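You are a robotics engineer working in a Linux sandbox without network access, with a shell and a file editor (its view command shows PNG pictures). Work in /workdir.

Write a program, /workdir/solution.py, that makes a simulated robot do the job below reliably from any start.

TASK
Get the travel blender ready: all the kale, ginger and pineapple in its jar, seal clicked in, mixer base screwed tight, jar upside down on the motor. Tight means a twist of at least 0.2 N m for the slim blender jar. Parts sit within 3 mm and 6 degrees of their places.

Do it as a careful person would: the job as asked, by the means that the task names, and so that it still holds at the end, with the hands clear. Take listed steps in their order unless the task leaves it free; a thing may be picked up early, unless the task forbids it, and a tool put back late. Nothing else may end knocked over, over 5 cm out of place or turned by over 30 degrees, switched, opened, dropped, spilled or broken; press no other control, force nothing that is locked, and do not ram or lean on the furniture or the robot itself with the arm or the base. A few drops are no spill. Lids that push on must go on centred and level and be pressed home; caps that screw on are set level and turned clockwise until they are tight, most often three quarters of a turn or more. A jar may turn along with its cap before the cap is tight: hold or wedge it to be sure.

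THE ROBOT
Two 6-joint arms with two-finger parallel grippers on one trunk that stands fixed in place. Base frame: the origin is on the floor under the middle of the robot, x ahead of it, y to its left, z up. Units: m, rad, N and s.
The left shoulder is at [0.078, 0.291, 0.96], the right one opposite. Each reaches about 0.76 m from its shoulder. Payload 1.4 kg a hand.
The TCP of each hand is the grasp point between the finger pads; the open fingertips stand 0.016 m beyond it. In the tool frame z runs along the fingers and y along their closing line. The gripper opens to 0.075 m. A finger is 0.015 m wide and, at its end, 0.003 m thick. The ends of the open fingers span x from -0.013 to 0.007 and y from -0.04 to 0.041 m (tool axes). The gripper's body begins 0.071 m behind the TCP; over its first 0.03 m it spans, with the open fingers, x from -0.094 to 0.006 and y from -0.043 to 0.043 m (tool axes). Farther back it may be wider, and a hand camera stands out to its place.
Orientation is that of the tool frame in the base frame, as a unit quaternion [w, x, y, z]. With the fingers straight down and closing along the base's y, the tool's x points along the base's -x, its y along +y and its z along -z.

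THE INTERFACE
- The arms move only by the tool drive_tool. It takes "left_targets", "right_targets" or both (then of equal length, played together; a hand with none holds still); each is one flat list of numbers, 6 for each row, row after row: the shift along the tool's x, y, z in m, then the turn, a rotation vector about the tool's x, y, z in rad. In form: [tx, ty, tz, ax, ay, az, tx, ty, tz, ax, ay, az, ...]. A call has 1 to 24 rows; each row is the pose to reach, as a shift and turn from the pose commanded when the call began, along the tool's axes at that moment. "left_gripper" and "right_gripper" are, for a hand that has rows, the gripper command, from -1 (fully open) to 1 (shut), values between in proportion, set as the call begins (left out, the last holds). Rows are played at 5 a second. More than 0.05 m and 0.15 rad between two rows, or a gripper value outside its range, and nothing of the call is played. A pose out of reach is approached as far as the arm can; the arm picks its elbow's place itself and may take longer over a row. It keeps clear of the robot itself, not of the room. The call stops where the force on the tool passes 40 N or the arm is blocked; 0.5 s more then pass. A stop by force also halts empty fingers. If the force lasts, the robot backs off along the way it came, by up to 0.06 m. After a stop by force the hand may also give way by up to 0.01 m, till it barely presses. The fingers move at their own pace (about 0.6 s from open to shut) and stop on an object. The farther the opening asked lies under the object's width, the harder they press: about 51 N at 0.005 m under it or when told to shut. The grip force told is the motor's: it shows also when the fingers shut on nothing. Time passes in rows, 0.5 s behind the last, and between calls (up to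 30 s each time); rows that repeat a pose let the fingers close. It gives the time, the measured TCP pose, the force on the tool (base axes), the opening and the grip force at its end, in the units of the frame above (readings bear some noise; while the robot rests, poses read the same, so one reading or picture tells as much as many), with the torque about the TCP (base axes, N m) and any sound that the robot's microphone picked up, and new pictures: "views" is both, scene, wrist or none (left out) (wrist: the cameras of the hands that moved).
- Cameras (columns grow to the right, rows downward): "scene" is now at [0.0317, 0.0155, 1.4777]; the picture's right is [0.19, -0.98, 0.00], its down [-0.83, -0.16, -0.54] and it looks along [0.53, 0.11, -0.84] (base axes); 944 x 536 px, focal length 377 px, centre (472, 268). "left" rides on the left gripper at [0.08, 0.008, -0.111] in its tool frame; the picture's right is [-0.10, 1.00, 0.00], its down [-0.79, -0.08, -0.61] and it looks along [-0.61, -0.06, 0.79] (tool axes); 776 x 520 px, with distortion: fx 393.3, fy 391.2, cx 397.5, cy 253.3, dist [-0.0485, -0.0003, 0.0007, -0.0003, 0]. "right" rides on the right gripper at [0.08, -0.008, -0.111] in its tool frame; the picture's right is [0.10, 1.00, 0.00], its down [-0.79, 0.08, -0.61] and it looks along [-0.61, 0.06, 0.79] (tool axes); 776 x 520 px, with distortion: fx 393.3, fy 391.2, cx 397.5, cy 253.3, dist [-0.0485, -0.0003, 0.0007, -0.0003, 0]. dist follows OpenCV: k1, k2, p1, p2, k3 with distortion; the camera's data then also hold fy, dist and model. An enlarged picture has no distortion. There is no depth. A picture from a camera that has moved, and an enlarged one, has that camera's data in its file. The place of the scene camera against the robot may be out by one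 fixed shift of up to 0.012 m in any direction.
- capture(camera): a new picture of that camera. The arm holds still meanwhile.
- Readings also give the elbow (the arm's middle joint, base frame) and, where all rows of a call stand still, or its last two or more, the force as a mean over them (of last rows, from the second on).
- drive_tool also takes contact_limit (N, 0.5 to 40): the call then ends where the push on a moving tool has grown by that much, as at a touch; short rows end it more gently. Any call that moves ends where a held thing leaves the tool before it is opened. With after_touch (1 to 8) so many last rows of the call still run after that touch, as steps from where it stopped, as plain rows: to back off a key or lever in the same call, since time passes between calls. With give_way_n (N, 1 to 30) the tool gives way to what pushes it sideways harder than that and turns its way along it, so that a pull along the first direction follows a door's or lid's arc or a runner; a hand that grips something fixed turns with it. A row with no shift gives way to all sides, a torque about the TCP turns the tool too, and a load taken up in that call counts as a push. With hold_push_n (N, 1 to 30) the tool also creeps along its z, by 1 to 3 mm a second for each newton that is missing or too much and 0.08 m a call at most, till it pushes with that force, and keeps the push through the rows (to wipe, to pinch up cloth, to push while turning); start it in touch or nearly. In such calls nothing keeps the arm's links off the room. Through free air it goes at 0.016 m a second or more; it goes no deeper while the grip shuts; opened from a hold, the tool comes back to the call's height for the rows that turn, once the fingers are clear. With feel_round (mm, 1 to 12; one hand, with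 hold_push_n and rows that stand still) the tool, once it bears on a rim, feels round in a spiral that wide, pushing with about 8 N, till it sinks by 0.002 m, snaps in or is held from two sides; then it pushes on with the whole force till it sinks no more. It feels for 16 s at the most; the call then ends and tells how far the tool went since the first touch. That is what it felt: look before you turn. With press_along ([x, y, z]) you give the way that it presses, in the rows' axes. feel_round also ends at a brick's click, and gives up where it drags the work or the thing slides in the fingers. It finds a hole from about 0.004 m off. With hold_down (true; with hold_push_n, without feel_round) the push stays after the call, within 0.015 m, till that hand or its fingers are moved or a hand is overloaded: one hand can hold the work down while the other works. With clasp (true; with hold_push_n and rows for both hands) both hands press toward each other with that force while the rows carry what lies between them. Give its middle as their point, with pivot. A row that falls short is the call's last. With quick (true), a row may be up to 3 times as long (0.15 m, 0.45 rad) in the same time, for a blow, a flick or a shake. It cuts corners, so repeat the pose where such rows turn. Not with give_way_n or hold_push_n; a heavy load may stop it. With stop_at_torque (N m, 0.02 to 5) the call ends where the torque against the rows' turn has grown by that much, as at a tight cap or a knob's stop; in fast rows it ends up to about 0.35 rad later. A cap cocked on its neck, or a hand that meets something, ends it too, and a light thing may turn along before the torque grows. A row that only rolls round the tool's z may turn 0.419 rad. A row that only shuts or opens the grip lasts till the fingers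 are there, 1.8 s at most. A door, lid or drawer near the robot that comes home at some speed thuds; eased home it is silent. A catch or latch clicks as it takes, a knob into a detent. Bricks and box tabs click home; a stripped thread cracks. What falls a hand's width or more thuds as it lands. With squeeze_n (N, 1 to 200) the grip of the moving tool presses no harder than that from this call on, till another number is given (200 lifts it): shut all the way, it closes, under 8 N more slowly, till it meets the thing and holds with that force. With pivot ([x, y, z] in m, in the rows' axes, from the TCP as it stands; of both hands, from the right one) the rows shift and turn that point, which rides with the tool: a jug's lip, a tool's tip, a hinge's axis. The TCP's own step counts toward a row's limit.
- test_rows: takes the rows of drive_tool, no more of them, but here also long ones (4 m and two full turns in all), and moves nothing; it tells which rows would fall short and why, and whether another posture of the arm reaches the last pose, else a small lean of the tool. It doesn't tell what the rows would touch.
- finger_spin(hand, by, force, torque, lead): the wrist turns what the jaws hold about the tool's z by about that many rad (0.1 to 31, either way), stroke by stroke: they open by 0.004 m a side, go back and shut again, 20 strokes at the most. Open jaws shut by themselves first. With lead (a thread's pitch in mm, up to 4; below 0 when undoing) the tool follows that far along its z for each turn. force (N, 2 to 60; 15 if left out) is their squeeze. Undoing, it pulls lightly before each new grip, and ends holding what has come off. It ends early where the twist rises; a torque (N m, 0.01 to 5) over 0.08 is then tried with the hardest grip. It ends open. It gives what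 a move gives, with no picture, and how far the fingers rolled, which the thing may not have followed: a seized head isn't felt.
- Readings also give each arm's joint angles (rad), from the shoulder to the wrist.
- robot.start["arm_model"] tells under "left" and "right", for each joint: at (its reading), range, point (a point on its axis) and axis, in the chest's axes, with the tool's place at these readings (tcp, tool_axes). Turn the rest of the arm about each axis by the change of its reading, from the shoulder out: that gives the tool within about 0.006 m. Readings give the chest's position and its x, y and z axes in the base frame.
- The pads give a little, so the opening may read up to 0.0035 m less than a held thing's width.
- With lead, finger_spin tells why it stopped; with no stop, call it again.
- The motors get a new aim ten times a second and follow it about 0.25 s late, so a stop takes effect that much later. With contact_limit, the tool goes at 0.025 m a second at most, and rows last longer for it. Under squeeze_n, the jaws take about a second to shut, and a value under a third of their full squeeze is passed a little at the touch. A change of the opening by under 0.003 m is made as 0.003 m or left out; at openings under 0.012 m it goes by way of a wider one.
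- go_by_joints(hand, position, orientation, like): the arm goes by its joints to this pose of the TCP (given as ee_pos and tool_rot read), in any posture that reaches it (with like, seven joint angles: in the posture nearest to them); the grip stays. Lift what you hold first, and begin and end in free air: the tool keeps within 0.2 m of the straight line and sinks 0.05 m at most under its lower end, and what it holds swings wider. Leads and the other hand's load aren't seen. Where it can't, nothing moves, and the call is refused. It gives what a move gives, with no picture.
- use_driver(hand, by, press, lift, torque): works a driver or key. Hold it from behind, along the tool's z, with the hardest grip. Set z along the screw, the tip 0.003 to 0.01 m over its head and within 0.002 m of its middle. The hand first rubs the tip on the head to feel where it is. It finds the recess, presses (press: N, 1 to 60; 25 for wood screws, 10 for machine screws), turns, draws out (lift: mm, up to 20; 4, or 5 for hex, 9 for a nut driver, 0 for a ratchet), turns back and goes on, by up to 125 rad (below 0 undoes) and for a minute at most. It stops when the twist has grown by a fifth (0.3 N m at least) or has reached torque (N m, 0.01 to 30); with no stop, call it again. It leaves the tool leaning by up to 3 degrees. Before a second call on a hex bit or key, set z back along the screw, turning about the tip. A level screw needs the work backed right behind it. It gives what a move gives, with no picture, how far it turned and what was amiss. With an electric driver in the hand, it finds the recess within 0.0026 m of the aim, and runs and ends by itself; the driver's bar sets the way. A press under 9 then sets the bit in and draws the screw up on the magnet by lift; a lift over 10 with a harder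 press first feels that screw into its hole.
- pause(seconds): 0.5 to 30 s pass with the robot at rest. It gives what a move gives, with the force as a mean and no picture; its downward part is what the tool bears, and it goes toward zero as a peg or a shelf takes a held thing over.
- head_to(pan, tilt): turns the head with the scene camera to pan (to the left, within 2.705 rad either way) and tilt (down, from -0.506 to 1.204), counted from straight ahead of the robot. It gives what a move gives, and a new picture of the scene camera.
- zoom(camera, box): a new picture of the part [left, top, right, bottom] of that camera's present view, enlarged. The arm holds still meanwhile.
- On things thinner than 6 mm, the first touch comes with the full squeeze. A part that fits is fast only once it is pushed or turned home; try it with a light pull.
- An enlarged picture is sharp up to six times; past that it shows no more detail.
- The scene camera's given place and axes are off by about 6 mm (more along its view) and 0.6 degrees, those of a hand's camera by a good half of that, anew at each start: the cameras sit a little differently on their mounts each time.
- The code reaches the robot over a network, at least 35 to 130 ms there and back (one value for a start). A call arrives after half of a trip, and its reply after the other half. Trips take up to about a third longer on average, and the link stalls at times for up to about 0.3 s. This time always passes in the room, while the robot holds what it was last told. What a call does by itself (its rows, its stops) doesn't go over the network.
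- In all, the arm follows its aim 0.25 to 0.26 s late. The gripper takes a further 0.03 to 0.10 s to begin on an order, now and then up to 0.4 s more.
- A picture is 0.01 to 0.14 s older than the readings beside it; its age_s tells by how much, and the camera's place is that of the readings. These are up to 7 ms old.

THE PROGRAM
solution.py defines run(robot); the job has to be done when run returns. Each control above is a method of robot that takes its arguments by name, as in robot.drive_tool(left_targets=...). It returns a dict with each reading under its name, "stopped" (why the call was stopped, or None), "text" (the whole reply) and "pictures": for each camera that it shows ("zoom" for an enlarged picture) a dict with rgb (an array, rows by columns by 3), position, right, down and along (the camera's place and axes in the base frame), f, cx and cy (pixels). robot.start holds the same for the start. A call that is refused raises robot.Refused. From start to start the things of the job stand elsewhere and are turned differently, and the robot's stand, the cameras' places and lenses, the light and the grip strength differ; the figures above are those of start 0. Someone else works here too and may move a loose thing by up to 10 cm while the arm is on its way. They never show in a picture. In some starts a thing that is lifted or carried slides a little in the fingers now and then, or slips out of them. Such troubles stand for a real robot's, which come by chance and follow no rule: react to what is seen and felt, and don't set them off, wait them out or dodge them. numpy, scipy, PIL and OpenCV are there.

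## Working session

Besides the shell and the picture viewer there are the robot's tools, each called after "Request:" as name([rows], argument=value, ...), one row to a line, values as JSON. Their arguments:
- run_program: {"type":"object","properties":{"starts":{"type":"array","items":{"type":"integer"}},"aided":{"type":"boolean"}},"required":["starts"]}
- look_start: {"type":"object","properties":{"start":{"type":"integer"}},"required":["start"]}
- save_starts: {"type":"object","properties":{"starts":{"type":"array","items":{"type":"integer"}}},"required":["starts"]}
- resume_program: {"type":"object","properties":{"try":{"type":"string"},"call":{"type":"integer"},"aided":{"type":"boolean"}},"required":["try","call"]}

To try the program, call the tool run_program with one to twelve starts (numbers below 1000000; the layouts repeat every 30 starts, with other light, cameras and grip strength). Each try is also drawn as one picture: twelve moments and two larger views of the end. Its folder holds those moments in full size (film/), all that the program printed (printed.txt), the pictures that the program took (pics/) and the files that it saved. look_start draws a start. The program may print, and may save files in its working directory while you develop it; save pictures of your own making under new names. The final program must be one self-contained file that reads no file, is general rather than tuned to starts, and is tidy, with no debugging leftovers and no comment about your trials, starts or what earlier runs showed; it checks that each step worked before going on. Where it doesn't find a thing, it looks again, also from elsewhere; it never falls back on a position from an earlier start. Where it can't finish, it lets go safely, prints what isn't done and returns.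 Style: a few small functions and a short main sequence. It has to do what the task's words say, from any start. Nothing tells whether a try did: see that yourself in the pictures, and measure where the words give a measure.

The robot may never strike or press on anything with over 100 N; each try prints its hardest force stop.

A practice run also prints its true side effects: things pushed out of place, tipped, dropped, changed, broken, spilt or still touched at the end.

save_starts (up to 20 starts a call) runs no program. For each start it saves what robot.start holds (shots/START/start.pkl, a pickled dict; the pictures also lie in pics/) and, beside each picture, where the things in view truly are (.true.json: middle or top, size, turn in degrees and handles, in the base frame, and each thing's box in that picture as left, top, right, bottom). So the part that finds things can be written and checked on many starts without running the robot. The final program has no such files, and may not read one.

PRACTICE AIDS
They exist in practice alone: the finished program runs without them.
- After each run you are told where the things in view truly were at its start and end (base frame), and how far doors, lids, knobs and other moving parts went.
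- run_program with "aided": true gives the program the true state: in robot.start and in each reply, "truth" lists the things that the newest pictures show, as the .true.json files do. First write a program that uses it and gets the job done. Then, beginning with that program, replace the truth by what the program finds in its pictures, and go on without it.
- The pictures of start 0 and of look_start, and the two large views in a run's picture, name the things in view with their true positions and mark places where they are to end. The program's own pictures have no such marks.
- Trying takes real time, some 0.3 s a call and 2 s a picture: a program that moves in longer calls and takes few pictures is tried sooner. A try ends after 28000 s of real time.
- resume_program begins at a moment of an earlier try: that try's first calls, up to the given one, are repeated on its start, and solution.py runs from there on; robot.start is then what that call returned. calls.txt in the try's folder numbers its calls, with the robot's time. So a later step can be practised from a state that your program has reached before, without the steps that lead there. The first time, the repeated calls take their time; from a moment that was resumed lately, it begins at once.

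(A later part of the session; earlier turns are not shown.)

```bash
cd /workdir; cat dev/p3_outlines.py dev/p4_room.py dev/p5_calibration.py
```

```text
# ---------------------------------------------------------------- finding things by their outlines


def lathe(*profile):
    """Points on circles about z, each given as radius and height."""
    angles = np.linspace(0, 2 * np.pi, 48, endpoint=False)
    return np.concatenate([vector(r * np.cos(angles), r * np.sin(angles), z) for r, z in profile])


def block(x, y, z, rounding=0.0005, at=(0, 0, 0)):
    """Points on a box with rounded edges that stands on the given point."""
    ways = unit(np.mgrid[-5:6:2, -5:6:2, -5:6:2].reshape(3, -1).T)
    return np.sign(ways) * (vector(x, y, z) / 2 - rounding) + ways * rounding + [0, 0, z / 2] + at


BITE, BOARD, REST = 0.023, 0.012, 0.015
RING_R, RING_HOLE, RING_H = 0.0266, 0.0209, 0.004
BASE_R, BASE_H, BASE_FLOOR = 0.03, 0.036, 0.018
JAR_R, JAR_H, NECK_R, NECK_H = 0.03, 0.155, 0.0265, 0.018
MOTOR_R, MOTOR_H, WELL_DEPTH = 0.048, 0.102, 0.02
BLENDER_H = JAR_H + BASE_FLOOR + RING_H
JAR = lathe((JAR_R - 0.002, 0), (JAR_R, 0.003), (JAR_R, JAR_H - NECK_H), (NECK_R, JAR_H))

# Each thing is a list of convex parts: points on it, the map in which it stands out, and its weight (below 0: a hole).
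SHAPES = {
    "kale": [(block(0.024, 0.024, 0.024, 0.009), "green", 1)],
    "ginger": [(block(0.022, 0.021, 0.022, 0.009), "tan edge", 1)],
    "pineapple": [(block(BITE, BITE, BITE, 0.0025), "yellow", 1)],
    "ring": [(lathe((RING_R, 0), (RING_R, RING_H)), "orange", 1), (lathe((RING_HOLE - 0.001, RING_H / 2)), "orange", -0.5)],
    "base": [(lathe((BASE_R - 0.0015, 0), (BASE_R - 0.0005, BASE_H)), "teal", 1)],
    "jar": [(JAR * [0.93, 0.93, 1], "haze", 1), (JAR, "edge", 0.7), (lathe((NECK_R, JAR_H)), "haze", 0.3)],
    "motor": [(lathe((0.0388, 0.081), (0.0367, MOTOR_H)), "dark", 1), (lathe((MOTOR_R, 0), (MOTOR_R, 0.008), (0.0367, MOTOR_H)), "dark", 0.7)],
    "board": [(np.concatenate([lathe((0.015, 0), (0.015, BOARD)) + (x, y, 0) for x in (-0.1, 0.1) for y in (-0.06, 0.06)]), "edge", 1)],
    "rest": [(block(0.08, 0.072, 0.004), "edge", 1)] + [(block(0.07, 0.008, 0.011, at=(0, y, 0.004)), "edge", 0.5) for y in (-0.012, 0.012)],
}


def outline(cloud, eye, count):
    """Evenly spread points on the silhouette of a convex cloud, and the outward direction at each."""
    rays = cloud - eye
    axes = np.linalg.svd(rays.mean(0)[None])[2]
    flat = rays @ axes[1:].T / abs(rays @ axes[:1].T)
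    hull = cv2.convexHull(flat.astype(np.float32), returnPoints=False)[:, 0]
    hull = np.r_[hull, hull[0]]
    length = np.r_[0, np.cumsum(norm(np.diff(flat[hull], axis=0)))]
    along = np.linspace(0, length[-1], count, endpoint=False)
    points = np.transpose([np.interp(along, length, c) for c in cloud[hull].T])
    out = unit(np.cross(np.diff(cloud[hull], axis=0)[np.searchsorted(length, along, "right") - 1], points - eye))
    return points, out * np.sign(np.sum(out * (points - cloud.mean(0))))


def contrast(view, shape, T, poses, width=0.0, count=80):
    """How well the picture shows the shape's outline, as it is at T, at each of the poses: from 0 to 1."""
    eye = apply(inv(T), view.T[:3, 3])
    total = 0
    for cloud, name, weight in shape:
        points, out = outline(cloud, eye, count)
        out *= np.maximum(width, 1.8 * norm(points - eye) / view.f[0])[:, None]
        step = np.subtract(*(view.sample(name, apply(poses, points + side * out), outside=np.nan) for side in (-1, 1)))
        step = np.tanh(np.nan_to_num(step))
        total = total + (abs(step * weight) if "edge" in name else step * weight).mean(-1)
    return total / sum(abs(part[2]) for part in shape)


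def fit(views, shape, T, spread):
    """The pose near T at which the outline suits the views best, and its score."""
    spread = np.array(spread, float)
    for _ in range(9):
        steps = RANDOM.normal(size=(100 * np.count_nonzero(spread), 6)) * spread
        scores = np.mean([contrast(view, shape, T, nudge(T, steps), 0.6 * spread[3:].max()) for view in views], 0)
        best = steps[np.argsort(-scores)[:len(steps) // 12]]
        T, spread = nudge(T, best.mean(0)), np.minimum(0.35 * spread + best.std(0), 0.8 * spread)
    return np.mean([contrast(view, shape, T, T[None]) for view in views]), T


def search(view, kind, spots, count=1, yaws=None):
    """The best few places among the spots for an upright thing, as score and pose, the best first."""
    shape, eye = SHAPES[kind], view.T[:3, 3]
    poses = shift(*spots.T) @ spin(bearing(spots - eye)) if yaws is None else shift(*spots.T) @ spin(RANDOM.uniform(*yaws, len(spots)))
    middle = poses[norm(spots - spots.mean(0)).argmin()]
    scores = np.concatenate([contrast(view, shape, middle, part, 0.004, 32) for part in np.array_split(poses, len(poses) // 9000 + 1)])
    found = []
    while len(found) < count + 2 and scores.max() > 0.1:
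        best = scores.argmax()
        found.append(fit([view], shape, poses[best], [0, 0, 0 if yaws is None else np.ptp(yaws) / 5, 0.004, 0.004, 0]))
        scores[norm(spots - spots[best]) < 0.02] = 0
    return sorted(found, key=lambda f: -f[0])[:count]
# ---------------------------------------------------------------- the table and what stands round it

MAP_LOW, MAP_HIGH, MAP_STEP = (0.1, -0.8), (1.0, 0.7), 0.0015


def box(T, low, high, corner=0.0):
    """A box with rounded upright edges, by its corners in the frame T: the way into its own frame, its half size, the rounding."""
    return inv(T @ shift(*np.add(low, high) / 2)), np.subtract(high, low) / 2, corner


def box_distance(points, into, half, corner):
    local = (into[:3, :3] @ points.reshape(-1, 3).T + into[:3, 3:]).reshape(3, *points.shape[:-1])
    x, y, z = abs(local[0]) - half[0] + corner, abs(local[1]) - half[1] + corner, abs(local[2]) - half[2]
    level = np.sqrt(x.clip(0) ** 2 + y.clip(0) ** 2) + np.maximum(x, y).clip(max=0) - corner
    return np.sqrt(level.clip(0) ** 2 + z.clip(0) ** 2) + np.maximum(level, z).clip(max=0)


def largest(mask):
    _, labels, stats, _ = cv2.connectedComponentsWithStats(mask.astype(np.uint8))
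    return labels == 1 + np.r_[stats[1:, 4], 0].argmax()


def grain(light, mask, fine, coarse):
    """The pattern of the wood between two scales."""
    mask = mask.astype(np.float32)
    fine, coarse = (blur(light * mask, s) / (blur(mask, s) + 1e-4) for s in (fine, coarse))
    return np.tanh((fine - coarse) / 0.03) * mask


def plank_direction(points, pattern):
    """The heading across the planks: seen from there the pattern lines up best."""
    headings = np.arange(-1.2, 1.2, 0.004)
    lines = [np.bincount(np.int32((points[:, :2] @ [np.cos(h), np.sin(h)] + 2) / 0.003), pattern) for h in headings]
    return headings[np.argmax([np.sum(line ** 2) for line in lines])]


def find_leaflets(feet, frame):
    """Boxes for the leaning leaflets, from points where paper starts behind wood."""
    boxes = []
    while len(feet) > 40 and len(boxes) < 4:
        turns = frame @ spin(np.arange(-0.4, 0.4, 0.01))
        depth = np.rint(apply(inv(turns), feet)[..., 0] / 0.006).astype(int)
        votes = np.array([np.bincount(d.clip(0, 299), minlength=300) for d in depth])
        k, at = np.unravel_index(votes.argmax(), votes.shape)
        if votes[k, at] < 40:
            break
        ends = np.percentile(apply(inv(turns[k]), feet[depth[k] == at])[:, 1], [2, 98])
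        sheet = turns[k] @ shift(at * 0.006) @ pose(rot([0, 0.45, 0]))
        boxes.append(box(sheet, (-0.003, ends[0] - 0.02, 0), (0.2, ends[1] + 0.02, 0.3)))
        feet = feet[abs(depth[k] - at) > 3]
    return boxes


class Room:
    """The table, the walls, the leaflets, the pack and the chopping board, as the head camera shows them."""

    def __init__(self, view):
        ground = grid(MAP_LOW, MAP_HIGH, MAP_STEP)
        wood = view.sample("wood", ground) > 0.9
        top = largest(grow(grow(wood, -4), 4))
        pattern = grain(view.sample("light", ground), top, 1.5, 8)
        self.frame = shift(z=TABLE) @ spin(plank_direction(ground[top][::3], pattern[top][::3]))
        (self.front, right), (back, _) = np.percentile(apply(inv(self.frame), ground[top])[:, :2], [0.02, 99.98], 0)
        self.table = box(self.frame, (self.front, right, -0.2), (back, 2, 0))
        self.boxes = [box(self.frame, (-2, right - 0.5, -1), (2, right - 0.003, 2)), box(self.frame, (back, -2, -1), (2, 2, 2))]
        inside = box_distance(ground - 0.1 * UP, *self.table) < -0.004
        grey = grow(grow(view.sample("grey", ground) > 0.5, -8), 8)
        before = view.sample("grey", ground - 0.012 * self.frame[:3, 0]) < 0.3
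        self.boxes += find_leaflets(ground[grey & ~grow(grey, -1) & before & inside], self.frame)
        pack = ground[largest(view.sample("yellow", ground + 0.036 * UP) * inside * self.is_open(ground) > 1)]
        if len(pack) > 900:
            (x, y), size, angle = cv2.minAreaRect(pack[:, :2].astype(np.float32))
            half = np.add(size, 0.03) / 2
            self.boxes.append(box(shift(x, y, TABLE) @ spin(np.radians(angle)), (*-half, 0), (*half, 0.038)))
        self.board = self.find_board(view)
        self.ground = self.surface(ground).astype(np.float32)
        self.bare = inside & (abs(box_distance(ground, *self.board)) > 0.012) & self.is_open(ground)

    def is_open(self, points):
        """Whether the points of the table's plane lie on it, clear of what stands there for good."""
        clear = np.min([box_distance(points, *b) for b in self.boxes], 0) > 0.008
        return clear & (box_distance(points - 0.1 * UP, *self.table) < 0)

    def find_board(self, view):
        spots = self.spots(0.003, 0.07)
        yaw = bearing(self.frame[:3, 1])
        _, T = search(view, "board", spots[spots[:, 0] < 0.65], 5, (yaw - 0.2, yaw + 0.2))[0]
        return box(T, (-0.115, -0.075, -0.1), (0.115, 0.075, BOARD), 0.015)

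    def spots(self, step=0.004, margin=0.01):
        """Places where something may stand."""
        points = grid(MAP_LOW, MAP_HIGH, step).reshape(-1, 3)
        return points[self.is_open(points) & (box_distance(points - 0.1 * UP, *self.table) < -margin)]

    def surface(self, points):
        """The points moved down or up onto the table or the board."""
        points = points * [1, 1, 0] + TABLE * UP
        return points + (box_distance(points, *self.board) < 0)[..., None] * BOARD * UP
# ---------------------------------------------------------------- calibration by the grain of the table

SLACK = np.repeat([0.003, 0.0007], 3)
HEAD_SPREAD = np.repeat([0.008, 0.006], 3)
ARM_SPREAD = np.r_[0.008, 0.01, 0.01, 0.05, 0.05, 0.05, np.repeat([0.004, 0.0025, 0.004], 3), 0.01, 0.003, 0.003]
TIP_CORNERS = np.array([[0.005, -0.0396, 0.016], [0.005, 0.0396, 0.016]])


def patterns(views, poses, ground, bare, scales):
    """The grain on the ground as each view shows it, and where both see bare wood."""
    for view, T in zip(views, poses):
        bare = bare & (view.sample("wood", ground, T) > 0.99)
    return *(grain(view.sample("light", ground, T), bare, *scales) for view, T in zip(views, poses)), bare


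def align_roughly(view, head, guesses, ground, bare):
    """The guess of the camera's pose that suits the head camera's map best, shifted along the table to fit."""
    ground, bare, margin = ground[::2, ::2], bare[::2, ::2], 14
    mapped = np.pad(patterns([head], [head.T], ground, bare, (1, 4))[0], margin)
    found = []
    for T in guesses:
        seen, mask = patterns([view], [T], ground, bare, (1, 4))
        scores = cv2.matchTemplate(mapped, seen, cv2.TM_CCORR) / np.sqrt(mask.sum() + 1)
        steps = np.subtract(np.unravel_index(scores.argmax(), scores.shape), margin)
        found.append((scores.max(), shift(*steps * 2 * MAP_STEP) @ T))
    return max(found, key=lambda f: f[0])[1]


def align(view, head, T, ground, bare):
    """The poses of both cameras at which their pictures of the grain agree, the weights of that finding, and its quality."""
    poses, stiffness = np.array([T, head.T]), np.diag(np.repeat([100, 300, 400, 600], 3))
    for scales in [(3, 9)] * 3 + [(2, 6)] * 3 + [(1.1, 4)] * 6:
        a, b, mask = patterns([view, head], poses, ground, bare, scales)
        a, b = (p / np.sqrt(blur(p * p, 9) + 1e-3) for p in (a, b))
        likeness = blur(a * b, 9)
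        used = grow(mask, -1) & (likeness > 0)
        gx, gy = (g[used] for g in np.gradient((a + b) / 2, MAP_STEP))
        columns = []
        for sign, pose_ in zip((1, -1), poses):
            ray = ground[used] - pose_[:3, 3]
            slope = sign * vector(gx, gy, -(gx * ray[:, 0] + gy * ray[:, 1]) / ray[:, 2])
            columns += [np.cross(ray, slope), slope]
        weight = (likeness / np.sqrt(1 + (a - b) ** 2))[used, None] / 4
        J, miss = np.hstack(columns) * weight, (a - b)[used] * weight[:, 0]
        poses = nudge(poses, 1.5 * np.linalg.solve(J.T @ J + stiffness ** 2, J.T @ miss).reshape(2, 6))
    weights = np.linalg.qr(np.r_[np.c_[J[:, :6], J], np.eye(18)[:6] / SLACK[:, None], np.zeros((12, 18))], mode="r")[6:, 6:]
    return poses, weights, np.sum(likeness[mask]) / (mask.sum() + 1500)


def find_fingertips(views, mount):
    """The rays to the open fingers' outermost corners, which are dark in all the pictures."""
    light, lens = np.percentile([view.map("light") for view in views], 70, 0), views[0]
    tips = []
    for u, v in np.int32(lens.project(TIP_CORNERS, mount)):
        patch = cv2.resize(np.exp(light[v - 25:v + 25, u - 25:u + 25]), None, fx=4, fy=4)
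        rows, columns = np.nonzero(largest(patch < np.percentile(patch, [3, 70]).mean()))
        end = rows < rows.min() + 12
        tips.append(np.array([columns[end].mean(), rows[end].mean() - 7]) / 4 + (u - 25.375, v - 25.375))
    return cv2.undistortPoints((np.array(tips)[:, None] - lens.centre) / lens.f, np.eye(3), lens.dist)[:, 0]


class Calibration:
    """The errors of the head camera's place and, for each arm, of its joints, its camera's mount and its stand."""

    def __init__(self, head, mounts):
        self.nominal_head, self.mounts, self.matches = head, mounts, {hand: [] for hand in SIDE}
        self.fingertips = {}
        self.spread = np.r_[HEAD_SPREAD, ARM_SPREAD, ARM_SPREAD]
        self.x = self.prior = 0 * self.spread
        self.covariance = np.diag(self.spread ** 2)

    def errors(self, hand, x=None):
        joint, mount, stand = np.reshape((self.x if x is None else x)[6:], (2, 3, 6))[int(hand == "right")]
        return joint, twist(mount), twist(stand, np.array([0.06, 0.3 * SIDE[hand], 0.96]))

    def head(self, x=None):
        return nudge(self.nominal_head, (self.x if x is None else x)[:6])

    def links(self, hand, q, x=None):
        joint, _, stand = self.errors(hand, x)
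        return [stand @ link for link in chain(hand, q + joint)]

    def camera(self, hand, q, x=None):
        return self.links(hand, q, x)[-1] @ self.mounts[hand] @ self.errors(hand, x)[1]

    def joints(self, hand, T):
        """The joint readings at which the tool is truly at T, and the least margin to a joint's limit."""
        joint, _, stand = self.errors(hand)
        q, stretch = joints(hand, inv(stand) @ T)
        q = q - joint
        return q, np.minimum(np.minimum(q - LOW, HIGH - q).min(-1), stretch)

    def misfit(self, x):
        misses = [(x - self.prior) / self.spread]
        for hand in SIDE:
            if self.matches[hand]:
                q, poses, weights = map(np.array, zip(*self.matches[hand]))
                miss = np.einsum("nij,nj->ni", weights, np.c_[offset(self.camera(hand, q, x), poses[:, 0]), offset(self.head(x), poses[:, 1])])
                misses.append((miss / (1 + np.sum(miss ** 2, 1, keepdims=True) / 25) ** 0.25).ravel())
        for hand, rays in self.fingertips.items():
            tips = apply(inv(self.mounts[hand] @ self.errors(hand, x)[1]), TIP_CORNERS)
            misses.append((tips[:, :2] / tips[:, 2:] - rays).ravel() / 0.0018)
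        return np.concatenate(misses)

    def add(self, hand, q, view, head, room):
        """Matches a picture of a hand camera to the head camera's map and, if it fits, learns from it."""
        near = room.bare & (view.sample("wood", room.ground) > 0) & (norm(room.ground - view.T[:3, 3]) < 0.5)
        if near.sum() < 2000:
            return
        window = tuple(slice(i.min(), i.max()) for i in np.nonzero(grow(near, 12)))
        ground, bare = room.ground[window], room.bare[window]
        draws = RANDOM.multivariate_normal(self.x, self.covariance, (40, 20, 8, 2)[min(len(self.matches[hand]), 3)])
        T = align_roughly(view, head, [view.T] + [self.camera(hand, q, x) for x in draws], ground, bare)
        poses, weights, quality = align(view, head, T, ground, bare)
        if quality > 0.3:
            self.matches[hand].append((q, poses, weights))
            self.adjust()
            return self.matches[hand][-1]

    def adjust(self):
        for _ in range(3):
            miss = self.misfit(self.x)
            J = np.transpose([self.misfit(self.x + step) - miss for step in 1e-6 * np.eye(len(self.x))]) / 1e-6
            self.covariance = inv(J.T @ J)
            self.x = self.x - self.covariance @ J.T @ miss

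    def fix_head(self):
        """From now on the head camera's pose stays, so that places once measured stay true."""
        self.prior[:6], self.spread[:6] = self.x[:6], 1e-6

    def matched_camera(self, hand, q, poses, weights):
        """The camera's pose with what one match tells beyond the model."""
        T = self.camera(hand, q)
        miss = weights @ np.r_[offset(T, poses[0]), offset(self.head(), poses[1])]
        return nudge(T, -SLACK ** 2 * (weights[:, :6].T @ miss))
```

```bash
cd /workdir; cat dev/p6_motion.py dev/p7_looking.py dev/p8_handling.py
```

```text
# ---------------------------------------------------------------- moving without touching anything

# Spheres (x, y, z, radius) round a finger, from its pad outward, and round the hand and the links of the arm.
FINGER = np.array([[0.003, 0.002, 0.0135, 0.0025], [-0.003, 0.002, 0.0135, 0.0025], [-0.002, 0.003, 0.002, 0.007], [-0.001, 0.005, -0.013, 0.007],
                   [-0.013, 0.004, -0.013, 0.007], [-0.004, 0.008, -0.028, 0.01], [-0.022, 0.007, -0.028, 0.01], [-0.006, 0.014, -0.045, 0.013],
                   [-0.034, 0.012, -0.045, 0.013], [-0.006, 0.012, -0.063, 0.013], [-0.006, 0.032, -0.063, 0.013], [-0.035, 0.03, -0.063, 0.015],
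                   [-0.056, 0.012, -0.061, 0.014], [-0.056, 0.03, -0.063, 0.014], [-0.078, 0.008, -0.065, 0.013], [-0.078, 0.028, -0.065, 0.013]])
PALM = np.array([[x, y, -0.082, 0.018] for x in (-0.01, -0.044, -0.078) for y in (-0.03, 0, 0.03)]
                + [[-0.078, 0, -0.1, 0.024], [-0.044, 0, -0.11, 0.037], [-0.044, 0, -0.14, 0.037], [0.01, 0, -0.121, 0.013],
                   [0.035, 0, -0.121, 0.013], [0.06, 0, -0.121, 0.013], [0.086, 0, -0.119, 0.021]])
LINKS = (np.array([[0, 0, z, 0.05] for z in (0.1, 0.18, 0.264)]),
         np.array([[0, 0, z, 0.048] for z in (0.06, 0.12, 0.18, 0.252)]),
         np.array([[0, 0, 0.035, 0.042], [0, 0, 0.074, 0.045], [-0.04, 0, 0.074, 0.045], [-0.075, 0, 0.074, 0.043]]))
PLATFORM = box(np.eye(4), (-0.3, -0.43, 0.76), (0.162, 0.43, 0.875))
SIZES = {"kale": (0.016, BITE), "ginger": (0.015, BITE), "pineapple": (0.016, BITE), "ring": (RING_R, RING_H), "rest": (0.052, REST),
         "base": (BASE_R, BASE_H), "jar": (JAR_R, JAR_H), "motor": (0.044, MOTOR_H), "blender": (JAR_R, BLENDER_H)}


class Thing:
    """Something to handle, with the pose of the middle of its foot: in the base frame or, while it is held, in the tool's."""

    def __init__(self, kind, T):
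        self.kind, self.T, (self.radius, self.height) = kind, T, SIZES[kind]

    @property
    def at(self):
        return self.T[:3, 3]

    def box(self):
        return box(self.T, (-self.radius, -self.radius, 0), (self.radius, self.radius, self.height), self.radius)

    def spheres(self):
        r = min(self.height / 2, 0.012)
        points = lathe(*[(max(self.radius - r, 0), z) for z in np.linspace(r, self.height - r, int(self.height / 0.03) + 1)])[::8]
        return np.c_[apply(self.T, points), np.full(len(points), r)]


def steps_along(hand, path, pace):
    """Postures along a path of postures, so close together that each can be a row."""
    steps = []
    for a, b in zip(path, path[1:]):
        moves = chain(hand, np.linspace(a, b, 9))[-1]
        size = 8 * (norm(offset(moves[1:], moves[:-1]).reshape(-1, 2, 3)) / [0.13, 0.04]).max()
        steps += list(np.linspace(a, b, int(max(size, abs(b - a).max() / 0.18) / pace) + 2)[1:])
    return steps


class Rig:
    """The robot, with its calibration and what it knows of the things round it."""

    def __init__(self, robot):
        self.robot, self.state = robot, dict(robot.start)
        mounts = {hand: inv(chain(hand, self.q(hand))[-1]) @ camera_pose(robot.start["pictures"][hand]) for hand in SIDE}
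        self.calibration = Calibration(None, mounts)
        self.room, self.head, self.things, self.held, self.heard = None, None, [], dict.fromkeys(SIDE), ""

    def do(self, control, **arguments):
        reply = getattr(self.robot, control)(**arguments)
        self.state.update(reply)
        self.heard += str(reply.get("heard", ""))
        return reply

    def q(self, hand):
        return np.delete(self.state[hand + "_joint angles"], 2)

    def tool(self, hand):
        return self.calibration.links(hand, self.q(hand))[-1]

    def opening(self, hand):
        return self.state[hand + "_opening"]

    def spheres(self, hand, q, opening=None, ignore=()):
        """The centres and radii of the spheres round an arm and its load at the postures q."""
        finger = FINGER + [0, (self.opening(hand) if opening is None else opening) / 2, 0, 0]
        load = [self.held[hand].spheres()] if self.held[hand] not in (None, *ignore) else []
        parts = [*LINKS, np.concatenate([PALM, finger, finger * [1, -1, 1, 1], *load])]
        centres = [apply(T, part[:, :3]) for T, part in zip(self.calibration.links(hand, q), parts)]
        return np.concatenate(centres, -2), np.concatenate(parts)[:, 3]

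    def gaps(self, hand, q, opening=None, ignore=(), other=None):
        """How far each sphere keeps from everything, with the other arm where it is or at `other`; and the radii."""
        points, radii = self.spheres(hand, q, opening, ignore)
        boxes = [self.room.table, self.room.board, PLATFORM, *self.room.boxes] + [t.box() for t in self.things if t not in ignore]
        others, sizes = self.spheres(OTHER[hand], self.q(OTHER[hand]) if other is None else other, None, ignore)
        squares = norm(points)[..., None] ** 2 + norm(others)[..., None, :] ** 2 - 2 * points @ np.swapaxes(others, -1, -2)
        return np.min([box_distance(points, *b) for b in boxes] + [(np.sqrt(abs(squares)) - sizes).min(-1)], 0) - radii, radii

    def clearance(self, hand, q):
        return self.gaps(hand, q)[0].min(-1)

    def comfort(self, hand, poses, opening=None, ignore=(), other=PARK):
        """How well the tool can be at all the poses in each column: 1 at best, below 0 not at all."""
        q, margin = self.calibration.joints(hand, np.array(poses))
        score, other = margin.min(0) / 0.2, np.broadcast_to(other, q.shape[1:])
        tried = RANDOM.permutation(np.nonzero(score > min(0.5, score.max() - 0.2))[0])[:400]
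        score[np.setdiff1d(np.arange(len(score)), tried)] = -9
        for stage in q:
            gaps, radii = self.gaps(hand, stage[tried], opening, ignore, other[tried])
            score[tried] = np.minimum(score[tried], (gaps / np.minimum(0.7 * radii, 0.02)).min(-1))
        return np.minimum(score, 1)

    def route(self, hand, goal):
        """A short, free path of postures to the goal."""
        start = self.q(hand)
        needed = np.minimum(self.clearance(hand, np.array([start, goal])), 0.018) - 0.003

        def is_free(a, b):
            q = np.linspace(a, b, int(abs(b - a).max() / 0.025) + 2)
            rising = [least + 0.04 * norm(q - end) for least, end in zip(needed, (start, goal))]
            return all(self.clearance(hand, q) > np.minimum(0.015, np.minimum(*rising)))

        if is_free(start, goal):
            return [goal]
        swerve = RANDOM.normal(size=(400, 6)) * RANDOM.uniform(0.05, 0.6, (400, 1)) * [1, 1, 1, 0.2, 0.2, 0.2]
        swerve[:, 3] -= swerve[:, 1] + swerve[:, 2]
        stops = np.clip(start + RANDOM.uniform(-0.2, 1.2, (400, 1)).clip(0, 1) * (goal - start) + swerve, LOW, HIGH)
        stops = stops[self.clearance(hand, stops) > 0.02]
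        firsts, lasts = [], []
        for stop in sorted(stops, key=lambda q: norm(q - start) + norm(q - goal))[:120]:
            first, last = is_free(start, stop), is_free(stop, goal)
            firsts, lasts = firsts + [stop] * first, lasts + [stop] * last
            pairs = [(stop, b) for b in lasts[-6:] if first] + [(a, stop) for a in firsts[-6:] if last]
            for a, b in sorted(pairs, key=lambda pair: norm(pair[0] - pair[1])):
                if is_free(a, b):
                    return [a, goal] if a is b else [a, b, goal]
        raise Failed(f"there is no free way for the {hand} arm")

    def rows(self, hand, poses, opening=None, **options):
        """One call of drive_tool, with the poses given in the tool's own frame."""
        options[hand + "_targets"] = np.c_[poses[:, :3, 3], rotvec(poses[:, :3, :3])].ravel().tolist()
        if opening is not None:
            options[hand + "_gripper"] = float(np.clip(1 - 2 * opening / FULL_OPENING, -1, 1))
        return self.do("drive_tool", **options)

    def follow(self, hand, path, pace=1.0, **options):
        """Drives through the postures; fails where the arm is stopped."""
        while len(path):
            steps = steps_along(hand, [self.q(hand), *path], pace)
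            reply = self.rows(hand, inv(chain(hand, self.q(hand))[-1]) @ chain(hand, np.array(steps[:24]))[-1], **options)
            if reply["stopped"]:
                raise Failed(f"the {hand} arm was stopped: {reply['stopped']}")
            path, pace = steps[24:], 1.1

    def travel(self, hand, goal, opening=None):
        """Moves on a free path to a posture or a pose of the tool."""
        if opening is not None and abs(opening - self.opening(hand)) > 0.003:
            self.grip(hand, opening)
        self.follow(hand, self.route(hand, goal if goal.ndim == 1 else self.calibration.joints(hand, goal)[0]))

    def line(self, hand, A, B):
        """The postures on the straight way from A to B."""
        q, margin = self.calibration.joints(hand, between(A, B, int((norm(offset(B, A).reshape(2, 3)) / [0.1, 0.02]).max()) + 1))
        if margin.min() < -0.03:
            raise Failed(f"the {hand} arm cannot reach")
        return q

    def move(self, hand, T, pace=1.0, within=None, **options):
        """Moves the tool straight to T and, if asked, corrects until it is within so many metres of it."""
        self.follow(hand, self.line(hand, self.tool(hand), T), pace, **options)
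        for _ in range(3):
            if within and norm(offset(T, self.tool(hand)) * [0.1, 0.1, 0.1, 1, 1, 1]) > within:
                self.follow(hand, self.line(hand, self.tool(hand), T))

    def grip(self, hand, opening, force=200):
        self.rows(hand, np.eye(4)[None], opening, squeeze_n=force)
        return self.opening(hand)
# ---------------------------------------------------------------- looking

FOOD = {"kale": 3, "ginger": 1, "pineapple": 3}
SURE = {"kale": 0.6, "ginger": 0.58, "pineapple": 0.6, "ring": 0.55, "base": 0.5, "jar": 0.33, "motor": 0.5}
OUTLOOKS = np.array([[0.04, 0.1, 1.72, 1.32, 0.96, 0.04], [0.39, 0.09, 1.53, 1.22, 1.44, -0.93], [0.51, -0.42, 2.21, 0.79, 1.71, -0.6],
                     [0.83, -0.07, 2.25, 0.39, 2.07, -1.36], [1.1, 0.75, 1.19, 1.28, 2.3, -1.55], [0.88, 0.39, 1.19, 1.3, 1.74, 1.52],
                     [0.27, 0.44, 1.49, 1.06, 1.15, 1.03], [0.27, -0.24, 2.38, 0.39, 0.98, 1.68]])


def overview(rig):
    """A sharp picture of the whole table from the head."""
    wide = rig.do("capture", camera="scene")["pictures"]["scene"]
    size = 0.9 * wide["f"] * np.divide(wide["rgb"].shape[1::-1], wide["rgb"].shape[1])
    corners = [np.array([wide["cx"] - 0.75 * wide["f"], wide["cy"]]) + (size - 4) * (i, j) for i in (0, 1) for j in (-1, 0)]
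    tiles = [rig.do("zoom", camera="scene", box=np.int32([*c, *(c + size)]).tolist())["pictures"]["zoom"] for c in corners]
    return View(stitch([wide] + tiles), rig.calibration.head())


def look(rig, hand):
    """A picture of the hand's camera, placed by the table's grain where enough of that shows."""
    picture, q = rig.do("capture", camera=hand)["pictures"][hand], rig.q(hand)
    view = View(picture, rig.calibration.camera(hand, q), rig.wood[hand])
    match = rig.calibration.add(hand, q, view, rig.head, rig.room)
    if match:
        view.T, rig.wood[hand] = rig.calibration.matched_camera(hand, *match), view.wood
    return view


def calibrate(rig):
    """Parks the arms, maps the table with the head camera and has both hands look at it from many sides."""
    for hand in SIDE:
        rig.follow(hand, [PARK], opening=FULL_OPENING)
    rig.calibration.nominal_head = camera_pose(rig.do("head_to", pan=0.0, tilt=1.0)["pictures"]["scene"])
    rig.head = overview(rig)
    rig.room, rig.wood = Room(rig.head), dict.fromkeys(SIDE, rig.head.wood)
    for hand in SIDE:
        views = []
        for q in OUTLOOKS[rig.clearance(hand, OUTLOOKS) > 0.03]:
            rig.travel(hand, q)
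            views.append(look(rig, hand))
        if len(rig.calibration.matches[hand]) < 4:
            raise Failed(f"the {hand} camera could not be matched to the table")
        rig.calibration.fingertips[hand] = find_fingertips(views, rig.calibration.mounts[hand])
        rig.travel(hand, PARK)
    rig.calibration.adjust()
    rig.calibration.fix_head()
    rig.head.T = rig.calibration.head()
    rig.room = Room(rig.head)


def sight(rig, view, kind, count=1, near=None, within=0.12):
    """The things of a kind that a view shows standing on the table, anywhere or near a place."""
    spots = rig.room.surface(rig.room.spots(0.004))
    spots = spots if near is None else spots[norm((spots - near)[:, :2]) < within]
    found = search(view, kind, spots + (kind == "ring") * REST * UP, count, (0, np.pi / 2) if kind in FOOD else None)
    return [Thing(kind, T) for score, T in found if score > SURE[kind]]
# ---------------------------------------------------------------- taking, setting down and handing over

FLIP = pose(rot([np.pi, 0, 0]))
BACK = shift(z=-0.06)
# For each thing: the height of the grasp, that point along the fingers, the range of slants, the opening before, the squeeze, the width.
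GRIPS = {"ring": (0.0, 0.0165, (0.1, 0.98), 0.019, 12, 0.005), "base": (0.02, 0.006, (0.0, 0.9), FULL_OPENING, 30, 0.059),
         "jar": (0.113, 0.006, (0.7, 1.6), FULL_OPENING, 40, 0.059), "blender": (BLENDER_H - 0.02, 0.002, (0.0, 1.2), FULL_OPENING, 45, 0.059),
         **dict.fromkeys(FOOD, (BITE / 2, 0.009, (0.1, 0.9), 0.045, 4.5, 0.022))}


def best(scores, what):
    if scores.max() <= 0:
        raise Failed(f"there is no room to {what}")
    return np.unravel_index(scores.argmax(), scores.shape)


def headings(hand, at, count, spread=1.8):
    return bearing(at - [0.06, 0.3 * SIDE[hand], 0]) + spread * RANDOM.uniform(-1, 1, count) ** 3


def grasps(hand, kind, T, count=2000, slants=None):
    """Poses of the tool round an upright thing, with the closing line level."""
    height, depth, usual = GRIPS[kind][:3]
    heading, slant, side = headings(hand, T[:3, 3], count), RANDOM.uniform(*slants or usual, count), 0.0
    if kind in FOOD:
        heading -= ((heading - bearing(T[:3, 0]) + np.pi / 4) % (np.pi / 2) - np.pi / 4) * (0.85 if kind == "pineapple" else 0.5)
    if kind == "ring":
        height, side = 0.005 * np.sin(slant), RANDOM.choice([-0.5, 0.5], count) * (RING_R + RING_HOLE)
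    return pose(aim(heading, slant), T[:3, 3] + vector(0, 0, height)) @ shift(y=side, z=-depth)


def close_on(rig, hand, thing, T):
    """Goes the last of the way to the grasp T and shuts the fingers on the thing, which lies in the base frame."""
    *_, squeeze, width = GRIPS[thing.kind]
    rig.move(hand, T @ shift(z=-0.006), 0.6, within=0.002)
    rig.move(hand, T, 0.4, within=0.001)
    grasped = inv(rig.tool(hand)) @ thing.T
    if abs(rig.grip(hand, 0, squeeze) - width) > min(0.007, width / 2):
        raise Failed(f"the fingers did not close on the {thing.kind}")
    grasped[1, 3] = (inv(T) @ thing.T)[1, 3]
    rig.held[hand], thing.T = thing, grasped


def let_go(rig, hand, way=BACK):
    """Opens the fingers and draws them back."""
    thing, rig.held[hand] = rig.held[hand], None
    rig.grip(hand, GRIPS[thing.kind][3])
    rig.move(hand, rig.tool(hand) @ way, 0.6)


def hand_over(rig, giver, grasp):
    """The other hand takes the held thing, with a grasp given in the thing's frame and free to turn about its axis."""
    taker, thing, count = OTHER[giver], rig.held[giver], 20000
    at = RANDOM.uniform([0.27, -0.12, 0.84], [0.48, 0.12, 1.05], (count, 3))
    takes = pose(aim(-SIDE[taker] * RANDOM.uniform(0.3, 2.0, count), *RANDOM.uniform([0.2, -1.7], [1.8, 1.7], (count, 2)).T), at)
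    turns = spin(RANDOM.uniform(-np.pi, np.pi, count))
    gives = takes @ inv(thing.T @ turns @ grasp)
    (q, margin), (_, reach) = rig.calibration.joints(giver, gives), rig.calibration.joints(taker, takes)
    likely = np.argsort(-np.minimum(margin, reach))[:400]
    takes, gives, turns, q = takes[likely], gives[likely], turns[likely], q[likely]
    scores = np.minimum(rig.comfort(giver, [gives, gives @ BACK], FULL_OPENING),
                        rig.comfort(taker, [takes, takes @ BACK], FULL_OPENING, [thing], q))
    k = best(scores - (takes[:, 2, 3] - 0.84) - 0.3 * abs(np.sum(takes[:, :3, 1] * gives[:, :3, 1], 1)), f"hand the {thing.kind} over")
    print("hand over", scores[k], takes[k][:3, 2:].T, gives[k][:3, 2:].T, q[k], rig.calibration.joints(taker, takes[k]))
    rig.travel(giver, gives[k])
    rig.travel(taker, takes[k] @ BACK, FULL_OPENING)
    taken = Thing(thing.kind, rig.tool(giver) @ thing.T)
    close_on(rig, taker, taken, taken.T @ turns[k] @ grasp)
    let_go(rig, giver)
```

```bash
cd /workdir; cat dev/harness.py dev/data.py; echo -----; cat solution.py; echo ------; cat runs/024_start62/solution.py
```

```text
"""Development harness: logging, checkpoints."""
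import sys,os,pickle,time
os.environ['OMP_NUM_THREADS']='1'; os.environ['OPENBLAS_NUM_THREADS']='1'
import lib
from lib import *
cv2.setNumThreads(1)
np.set_printoptions(precision=4,suppress=True,linewidth=200)
class Logged:
    def __init__(s,robot,n=0): s._r=robot; s.n=n; s.start=robot.start; s.Refused=robot.Refused; s.truth={}; s.verbose=False
    def __getattr__(s,name):
        f=getattr(s._r,name)
        def g(**k):
            r=f(**k); s.n+=1
            for t in r.get('truth',[]): s.truth[t['name']]=t
            if notes(r) or r.get('stopped'): print('  [%d]'%s.n,name,{a:b for a,b in k.items() if 'targets' not in a},'->',r.get('stopped'),notes(r))
            return r
        return g
def notes(r): return ' | '.join(l for l in r['text'].split('\n') if not l.startswith(('left_','right_','time:','chest','head pan','left joints allow','right joints allow','taken')) and 'of its own' not in l)[:400]
def checkpoint(rig,name,**extra):
    robot=rig.robot; maps=rig.head.maps,rig.head.channels; rig.robot=None; rig.head.maps={}; rig.head.channels=None; rig.state.pop('pictures',None)
    pickle.dump((rig,robot.n,extra),open(name+'.pkl','wb')); rig.robot=robot; rig.head.maps,rig.head.channels=maps
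    print('CHECKPOINT',name,'call',robot.n)
def restore(robot,path):
    rig,n,extra=pickle.load(open(path,'rb')); h=rig.head
    rig.head=View(dict(rgb=h.rgb,f=h.f[0],cx=h.centre[0]+.5,cy=h.centre[1]+.5),h.T)
    rig.heard=getattr(rig,'heard','')
    if robot: rig.robot=Logged(robot,n); rig.state.update(robot.start)
    return rig,extra
def headzoom(rig,P,r):
    w=rig.head; f0=rig.f0; c=rig.c0
    X=apply(inv(w.T),np.array(P,float)); u,v=X[:2]/X[2]*f0+c; s=max(f0*r/X[2],536/12)
    p=rig.do('zoom',camera='scene',box=[int(u-s*944/536),int(v-s),int(u+s*944/536),int(v+s)])['pictures']['zoom']
    return View(p,w.T,w.wood)
def spheres_on(rig,v,hands=SIDE):
    im=np.clip(v.rgb*1.6,0,255).astype(np.uint8)
    for h in hands:
        for p,r in zip(*rig.spheres(h,rig.q(h))):
            z=apply(inv(v.T),p)[2]
            if z>0.05: cv2.circle(im,tuple(np.int32(v.project(p).clip(-9999,9999))),int(r*v.f[0]/z),(255,0,255),1)
    return im
def put(name,im): cv2.imwrite(name+'.png',im[...,::-1])
def thing(rig,kind): return [t for t in rig.things if t.kind==kind][0]
def wristzoom(rig,hand,P,r):
    T=rig.calibration.camera(hand,rig.q(hand)); X=apply(inv(T),np.array(P,float)); u,v=X[:2]/X[2]*392+(397,253); s=max(392*r/X[2],44)
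    u=np.clip(u,s*1.5,776-s*1.5); v=np.clip(v,s,520-s)
    p=rig.do('zoom',camera=hand,box=[int(u-s*1.49),int(v-s),int(u+s*1.49),int(v+s)])['pictures']['zoom']
    N=chain(hand,rig.q(hand))[-1]@rig.calibration.mounts[hand]
    return View(p,T@inv(N)@camera_pose(p),rig.wood[hand])
SHOTS=[]
def shot(v,label='',gain=1.4,w=520):
    im=v if isinstance(v,np.ndarray) else v.rgb
    im=cv2.resize(np.clip(im*float(gain),0,255).astype(np.uint8),(w,int(w*im.shape[0]/im.shape[1])),interpolation=cv2.INTER_AREA); im=np.pad(im,((0,max(0,int(w*0.675)-im.shape[0])),(0,0),(0,0)))[:int(w*0.675)]
    cv2.putText(im,'%d %s'%(len(SHOTS),label),(4,16),0,0.55,(255,0,255),2); SHOTS.append(im)
    ims=SHOTS+[0*im]*(-len(SHOTS)%3)
    for k in range(0,len(ims),12): put('sheet%d'%(k//12),np.vstack([np.hstack(ims[i:i+3]) for i in range(k,min(k+12,len(ims)),3)]))
def tell(rig,*names):
    for n in names:
        for k,t in rig.robot.truth.items():
            if n in k: print('    truth',k,t['centre'],t['size'],'yaw',t['yaw'],'tilt',t['tilt'],t['foot_top_z'])
def status(rig,hand,label=''):
    s=rig.state; T=rig.tool(hand)
    print(label,'[%d] t=%.0f'%(rig.robot.n,s['time']),hand,T[:3,3].round(4),'open',s[hand+'_opening'],'ff',s[hand+'_finger_force'],'F',s[hand+'_force'],'M',s[hand+'_wrist_torque'])
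def heading_to(hand,p): return bearing(np.array(p)-[0.06,0.3*SIDE[hand],0])
import pickle,glob,sys,time
from lib import *
np.set_printoptions(precision=3,suppress=True,linewidth=200)
RUNS=sorted(glob.glob('/workdir/runs/011_start*'))
def load(run):
    d=pickle.load(open(run+'/survey.pkl','rb'))
    d['things']=list({(t['name'],tuple(t['centre'])):t for t in d['truth'] if 'mailer' not in t['name']}.values())
    return d
def save(name,ims,cols=None,labels=None):
    ims=[np.clip(i,0,255).astype(np.uint8) for i in ims]; ims=[np.dstack([i]*3) if i.ndim==2 else i for i in ims]
    H=max(i.shape[0] for i in ims); W=max(i.shape[1] for i in ims); cols=cols or len(ims)
    out=np.zeros((H*-(-len(ims)//cols),W*cols,3),np.uint8)
    for k,i in enumerate(ims):
        i=np.ascontiguousarray(i)
        if labels: cv2.putText(i,str(labels[k]),(3,14),0,0.5,(255,0,255),1)
        out[k//cols*H:k//cols*H+i.shape[0],k%cols*W:k%cols*W+i.shape[1]]=i
    cv2.imwrite('/workdir/pics/%s.png'%name,out[...,::-1])
def draw(v,im,kind,T,col=(255,0,255),shape=None):
    for cloud,_,_ in shape or SHAPES[kind]:
        P=apply(T,outline(cloud,apply(inv(T),v.T[:3,3]),60)[0])
        for p in v.project(P): cv2.circle(im,tuple(np.int32(np.clip(p,-999,9999)*16)),8,col,-1,cv2.LINE_AA,4)
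def drawbox(v,im,b,col=(0,255,255)):
    T=inv(b[0]); C=np.mgrid[-1:2:2,-1:2:2,-1:2:2].reshape(3,-1).T*b[1]
    for i in range(8):
        for j in range(i):
            if bin(i^j).count('1')==1:
                P=apply(T,np.linspace(C[i],C[j],200)); P=P[(P-v.T[:3,3])@v.T[:3,2]>0.1]
                if len(P): cv2.polylines(im,[np.int32(v.project(P))],False,col,2)
def mounts(start): return {h:inv(chain(h,np.delete(start[h+'_joint angles'],2))[-1])@camera_pose(start['pictures'][h]) for h in SIDE}
KEY={'kale':'kale','ginger':'nub','pineapple':'pineapple','ring':'seal','base':'mixer','jar':'jar','motor':'motor'}
def crop(v,kind,T,size=260,shape=None,name=None,r=None):
    import copy
    sh=shape or SHAPES[kind]; uv=v.project(apply(T,np.concatenate([c for c,_,_ in sh]))); c=(uv.min(0)+uv.max(0))/2; r=r or (uv.max(0)-uv.min(0)).max()*0.56+6; k=size/2/r
    src=v.rgb if name is None else np.dstack([np.clip(np.nan_to_num(v.map(name))*(170 if name not in('haze',) else 40)+(0 if name!='haze' else 50),0,255).astype(np.uint8)]*3)
    M=np.c_[k*np.eye(2),size/2-k*c]; im=np.clip(cv2.warpAffine(src,M,(size,size),flags=cv2.INTER_CUBIC)*1.5,0,255).astype(np.uint8)
    w=copy.copy(v); w.f=v.f*k; w.centre=v.centre*k+M[:,2]; draw(w,im,kind,T,shape=sh); return im
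def calibrated(run):
    d=load(run); cal,Ts=pickle.load(open(run+'/cal.pkl','rb')); head=View(stitch([d['wide']]+d['tiles']),cal.head())
    return d,cal,head,[View(p,cal.matched_camera(h,*m) if m else cal.camera(h,q),head.wood) for (h,q,p),(_,_,m) in zip(d['views'],Ts)]
-----
import sys; sys.path.insert(0,'/workdir/dev')
from harness import *
def press(rig,h,F,rows=8,**k): return rig.rows(h,np.tile(np.eye(4),(rows,1,1)),hold_push_n=F,press_along=(-rig.tool(h)[2,:3]).tolist(),**k)
def run(robot):
    rig,_=restore(robot,'/workdir/runs/024_start62/both.pkl')
    H,S='right','left'; jar,cap=rig.held[H],rig.held[S]; n=40000
    rig.things=[t for t in rig.things]
    jar.T=shift(*rig.tool(H)[:3,:3].T@[-0.0046,-0.0016,0]*[1,0,1])@jar.T
    sp=rig.room.surface(rig.room.spots(0.004,0.05)); sp=sp[(abs(box_distance(sp*[1,1,0]+0.7*UP,*rig.room.board))>0.035)&(np.min([box_distance(sp,*t.box()) for t in rig.things],0)>0.05)&(sp[:,0]<0.52)&(abs(sp[:,1])<0.25)]
    J=shift(*sp[RANDOM.integers(len(sp),size=n)].T)@spin(RANDOM.uniform(-np.pi,np.pi,n))
    hold=J@inv(jar.T); seat=shift(z=BLENDER_H)@FLIP@inv(cap.T)
    first=J@spin(RANDOM.uniform(-np.pi,np.pi,n))@seat
    stroke=np.array([first@spin(a) for a in np.linspace(0,1.6,4)]+[first@shift(z=-0.04)])
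    q,m=rig.calibration.joints(H,hold); m=np.minimum(m,rig.calibration.joints(S,stroke)[1].min(0)); k=RANDOM.permutation(np.nonzero(m>0.15)[0])[:400]; print(np.sum(m>0.15))
    a,b=rig.comfort(H,[hold[k]],ignore=[jar]),rig.comfort(S,stroke[:,k],0.075,[cap,jar],q[k]); sc=np.minimum(a+0.4,b); i=sc.argmax(); k=k[i]; print(np.sort(sc)[-10:],a[i],b[i],J[k][:3,3],hold[k][:3,2],q[k],rig.calibration.joints(S,stroke[:,k]))
    first=first[k]
    def rep(l):
        C=inv(rig.tool(H)@jar.T)@rig.tool(S)@cap.T; t=rig.robot.truth; a,b=t['small mixer base'],t['slim blender jar']
        print(l,'rel',((C[:3,3]-[0,0,BLENDER_H])*1000).round(1),'ang %.2f'%bearing(C[:3,0]),'F',rig.state[S+'_force'],'M',rig.state[S+'_wrist_torque'],'H',rig.state[H+'_force'],rig.state[H+'_wrist_torque'][2],'| true',np.subtract(a['centre'],b['centre'])*1000,b['centre'],a['yaw'],b['yaw'],a['tilt'],b['tilt'])
    rig.travel(H,shift(z=0.03)@hold[k]); rig.move(H,shift(z=0.004)@hold[k],0.5,0.001); press(rig,H,2); status(rig,H,'down'); print(rig.tool(H)@jar.T)
    Jt=rig.tool(H)@jar.T; Jt=shift(Jt[0,3],Jt[1,3],J[k][2,3]); jar.T=inv(rig.tool(H))@Jt; first=shift(*Jt[:3,3]-J[k][:3,3])@first
    rig.travel(S,first@shift(z=-0.045)); rig.move(S,first@shift(z=-0.018),0.5,0.0007); P=apply(Jt,[0,0,JAR_H]); shot(wristzoom(rig,H,P,0.05)); rep('above')
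    press(rig,S,4,12,views='wrist'); rep('on'); checkpoint(rig,'on',first=first)
    for stroke in range(8):
        T=rig.tool(S); q=rig.calibration.joints(S,T@spin(np.linspace(0,1.6,21)[1:]))[0]
        r=rig.rows(S,inv(chain(S,rig.q(S))[-1])@chain(S,q)[-1],stop_at_torque=0.4,views='wrist',**({'hold_push_n':4} if stroke==0 else {})); rep('%d'%stroke)
        if r['stopped']: break
        rig.grip(S,0.075); G=first.copy(); rig.move(S,G,0.8,0.001); rig.do('capture',camera=S); rep('back'); rig.grip(S,0,30)
    checkpoint(rig,'stopped',first=first); shot(wristzoom(rig,H,P,0.05))
    for i in range(8):
        rig.rows(S,spin(np.array([0.04,0.04,0.04])),views='wrist'); rep('more')
        if abs(rig.state[S+'_wrist_torque'][2])>0.6: break
    checkpoint(rig,'tight',first=first)
------
import sys; sys.path.insert(0,'/workdir/dev')
from harness import *
def pick(rig,h,t,**k):
    G=grasps(h,t.kind,t.T,**k); sc=rig.comfort(h,[G,G@BACK,shift(z=0.04)@G],GRIPS[t.kind][3],[t]); i=best(sc,'x'); G=G[i]; print(t.kind,sc[i],G[:3,2])
    rig.travel(h,G@BACK,GRIPS[t.kind][3]); v=look(rig,h); s,T=fit([v],SHAPES[t.kind],t.T,[0,0,0,.002,.002,0]); print(s,T[:3,3]-t.at); G=shift(*T[:3,3]-t.at)@G; t.T=T
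    close_on(rig,h,t,G); rig.things.remove(t); status(rig,h,'picked'); rig.move(h,shift(z=0.04)@G,0.6)
def run(robot):
    rig,_=restore(robot,'/workdir/runs/023_start62/pressed.pkl')
    base,jar=thing(rig,'base'),thing(rig,'jar'); rig.things.remove(thing(rig,'ring'))
    rig.travel('left',PARK)
    pick(rig,'right',base)
    t=time.process_time(); hand_over(rig,'right',shift(z=0.008)); print(time.process_time()-t); status(rig,'left')
    P=(rig.tool('left')@rig.held['left'].T)[:3,3]; shot(wristzoom(rig,'left',P,0.05)); shot(wristzoom(rig,'right',P,0.05)); shot(headzoom(rig,P,0.15)); tell(rig,'mixer'); print(rig.held['left'].T,P)
    rig.travel('left',PARK)
    pick(rig,'right',jar,slants=(1.45,1.6)); P=apply(rig.tool('right')@rig.held['right'].T,[0,0,0.1]); shot(headzoom(rig,P,0.15)); shot(look(rig,'right')); tell(rig,'jar')
    checkpoint(rig,'both')
```

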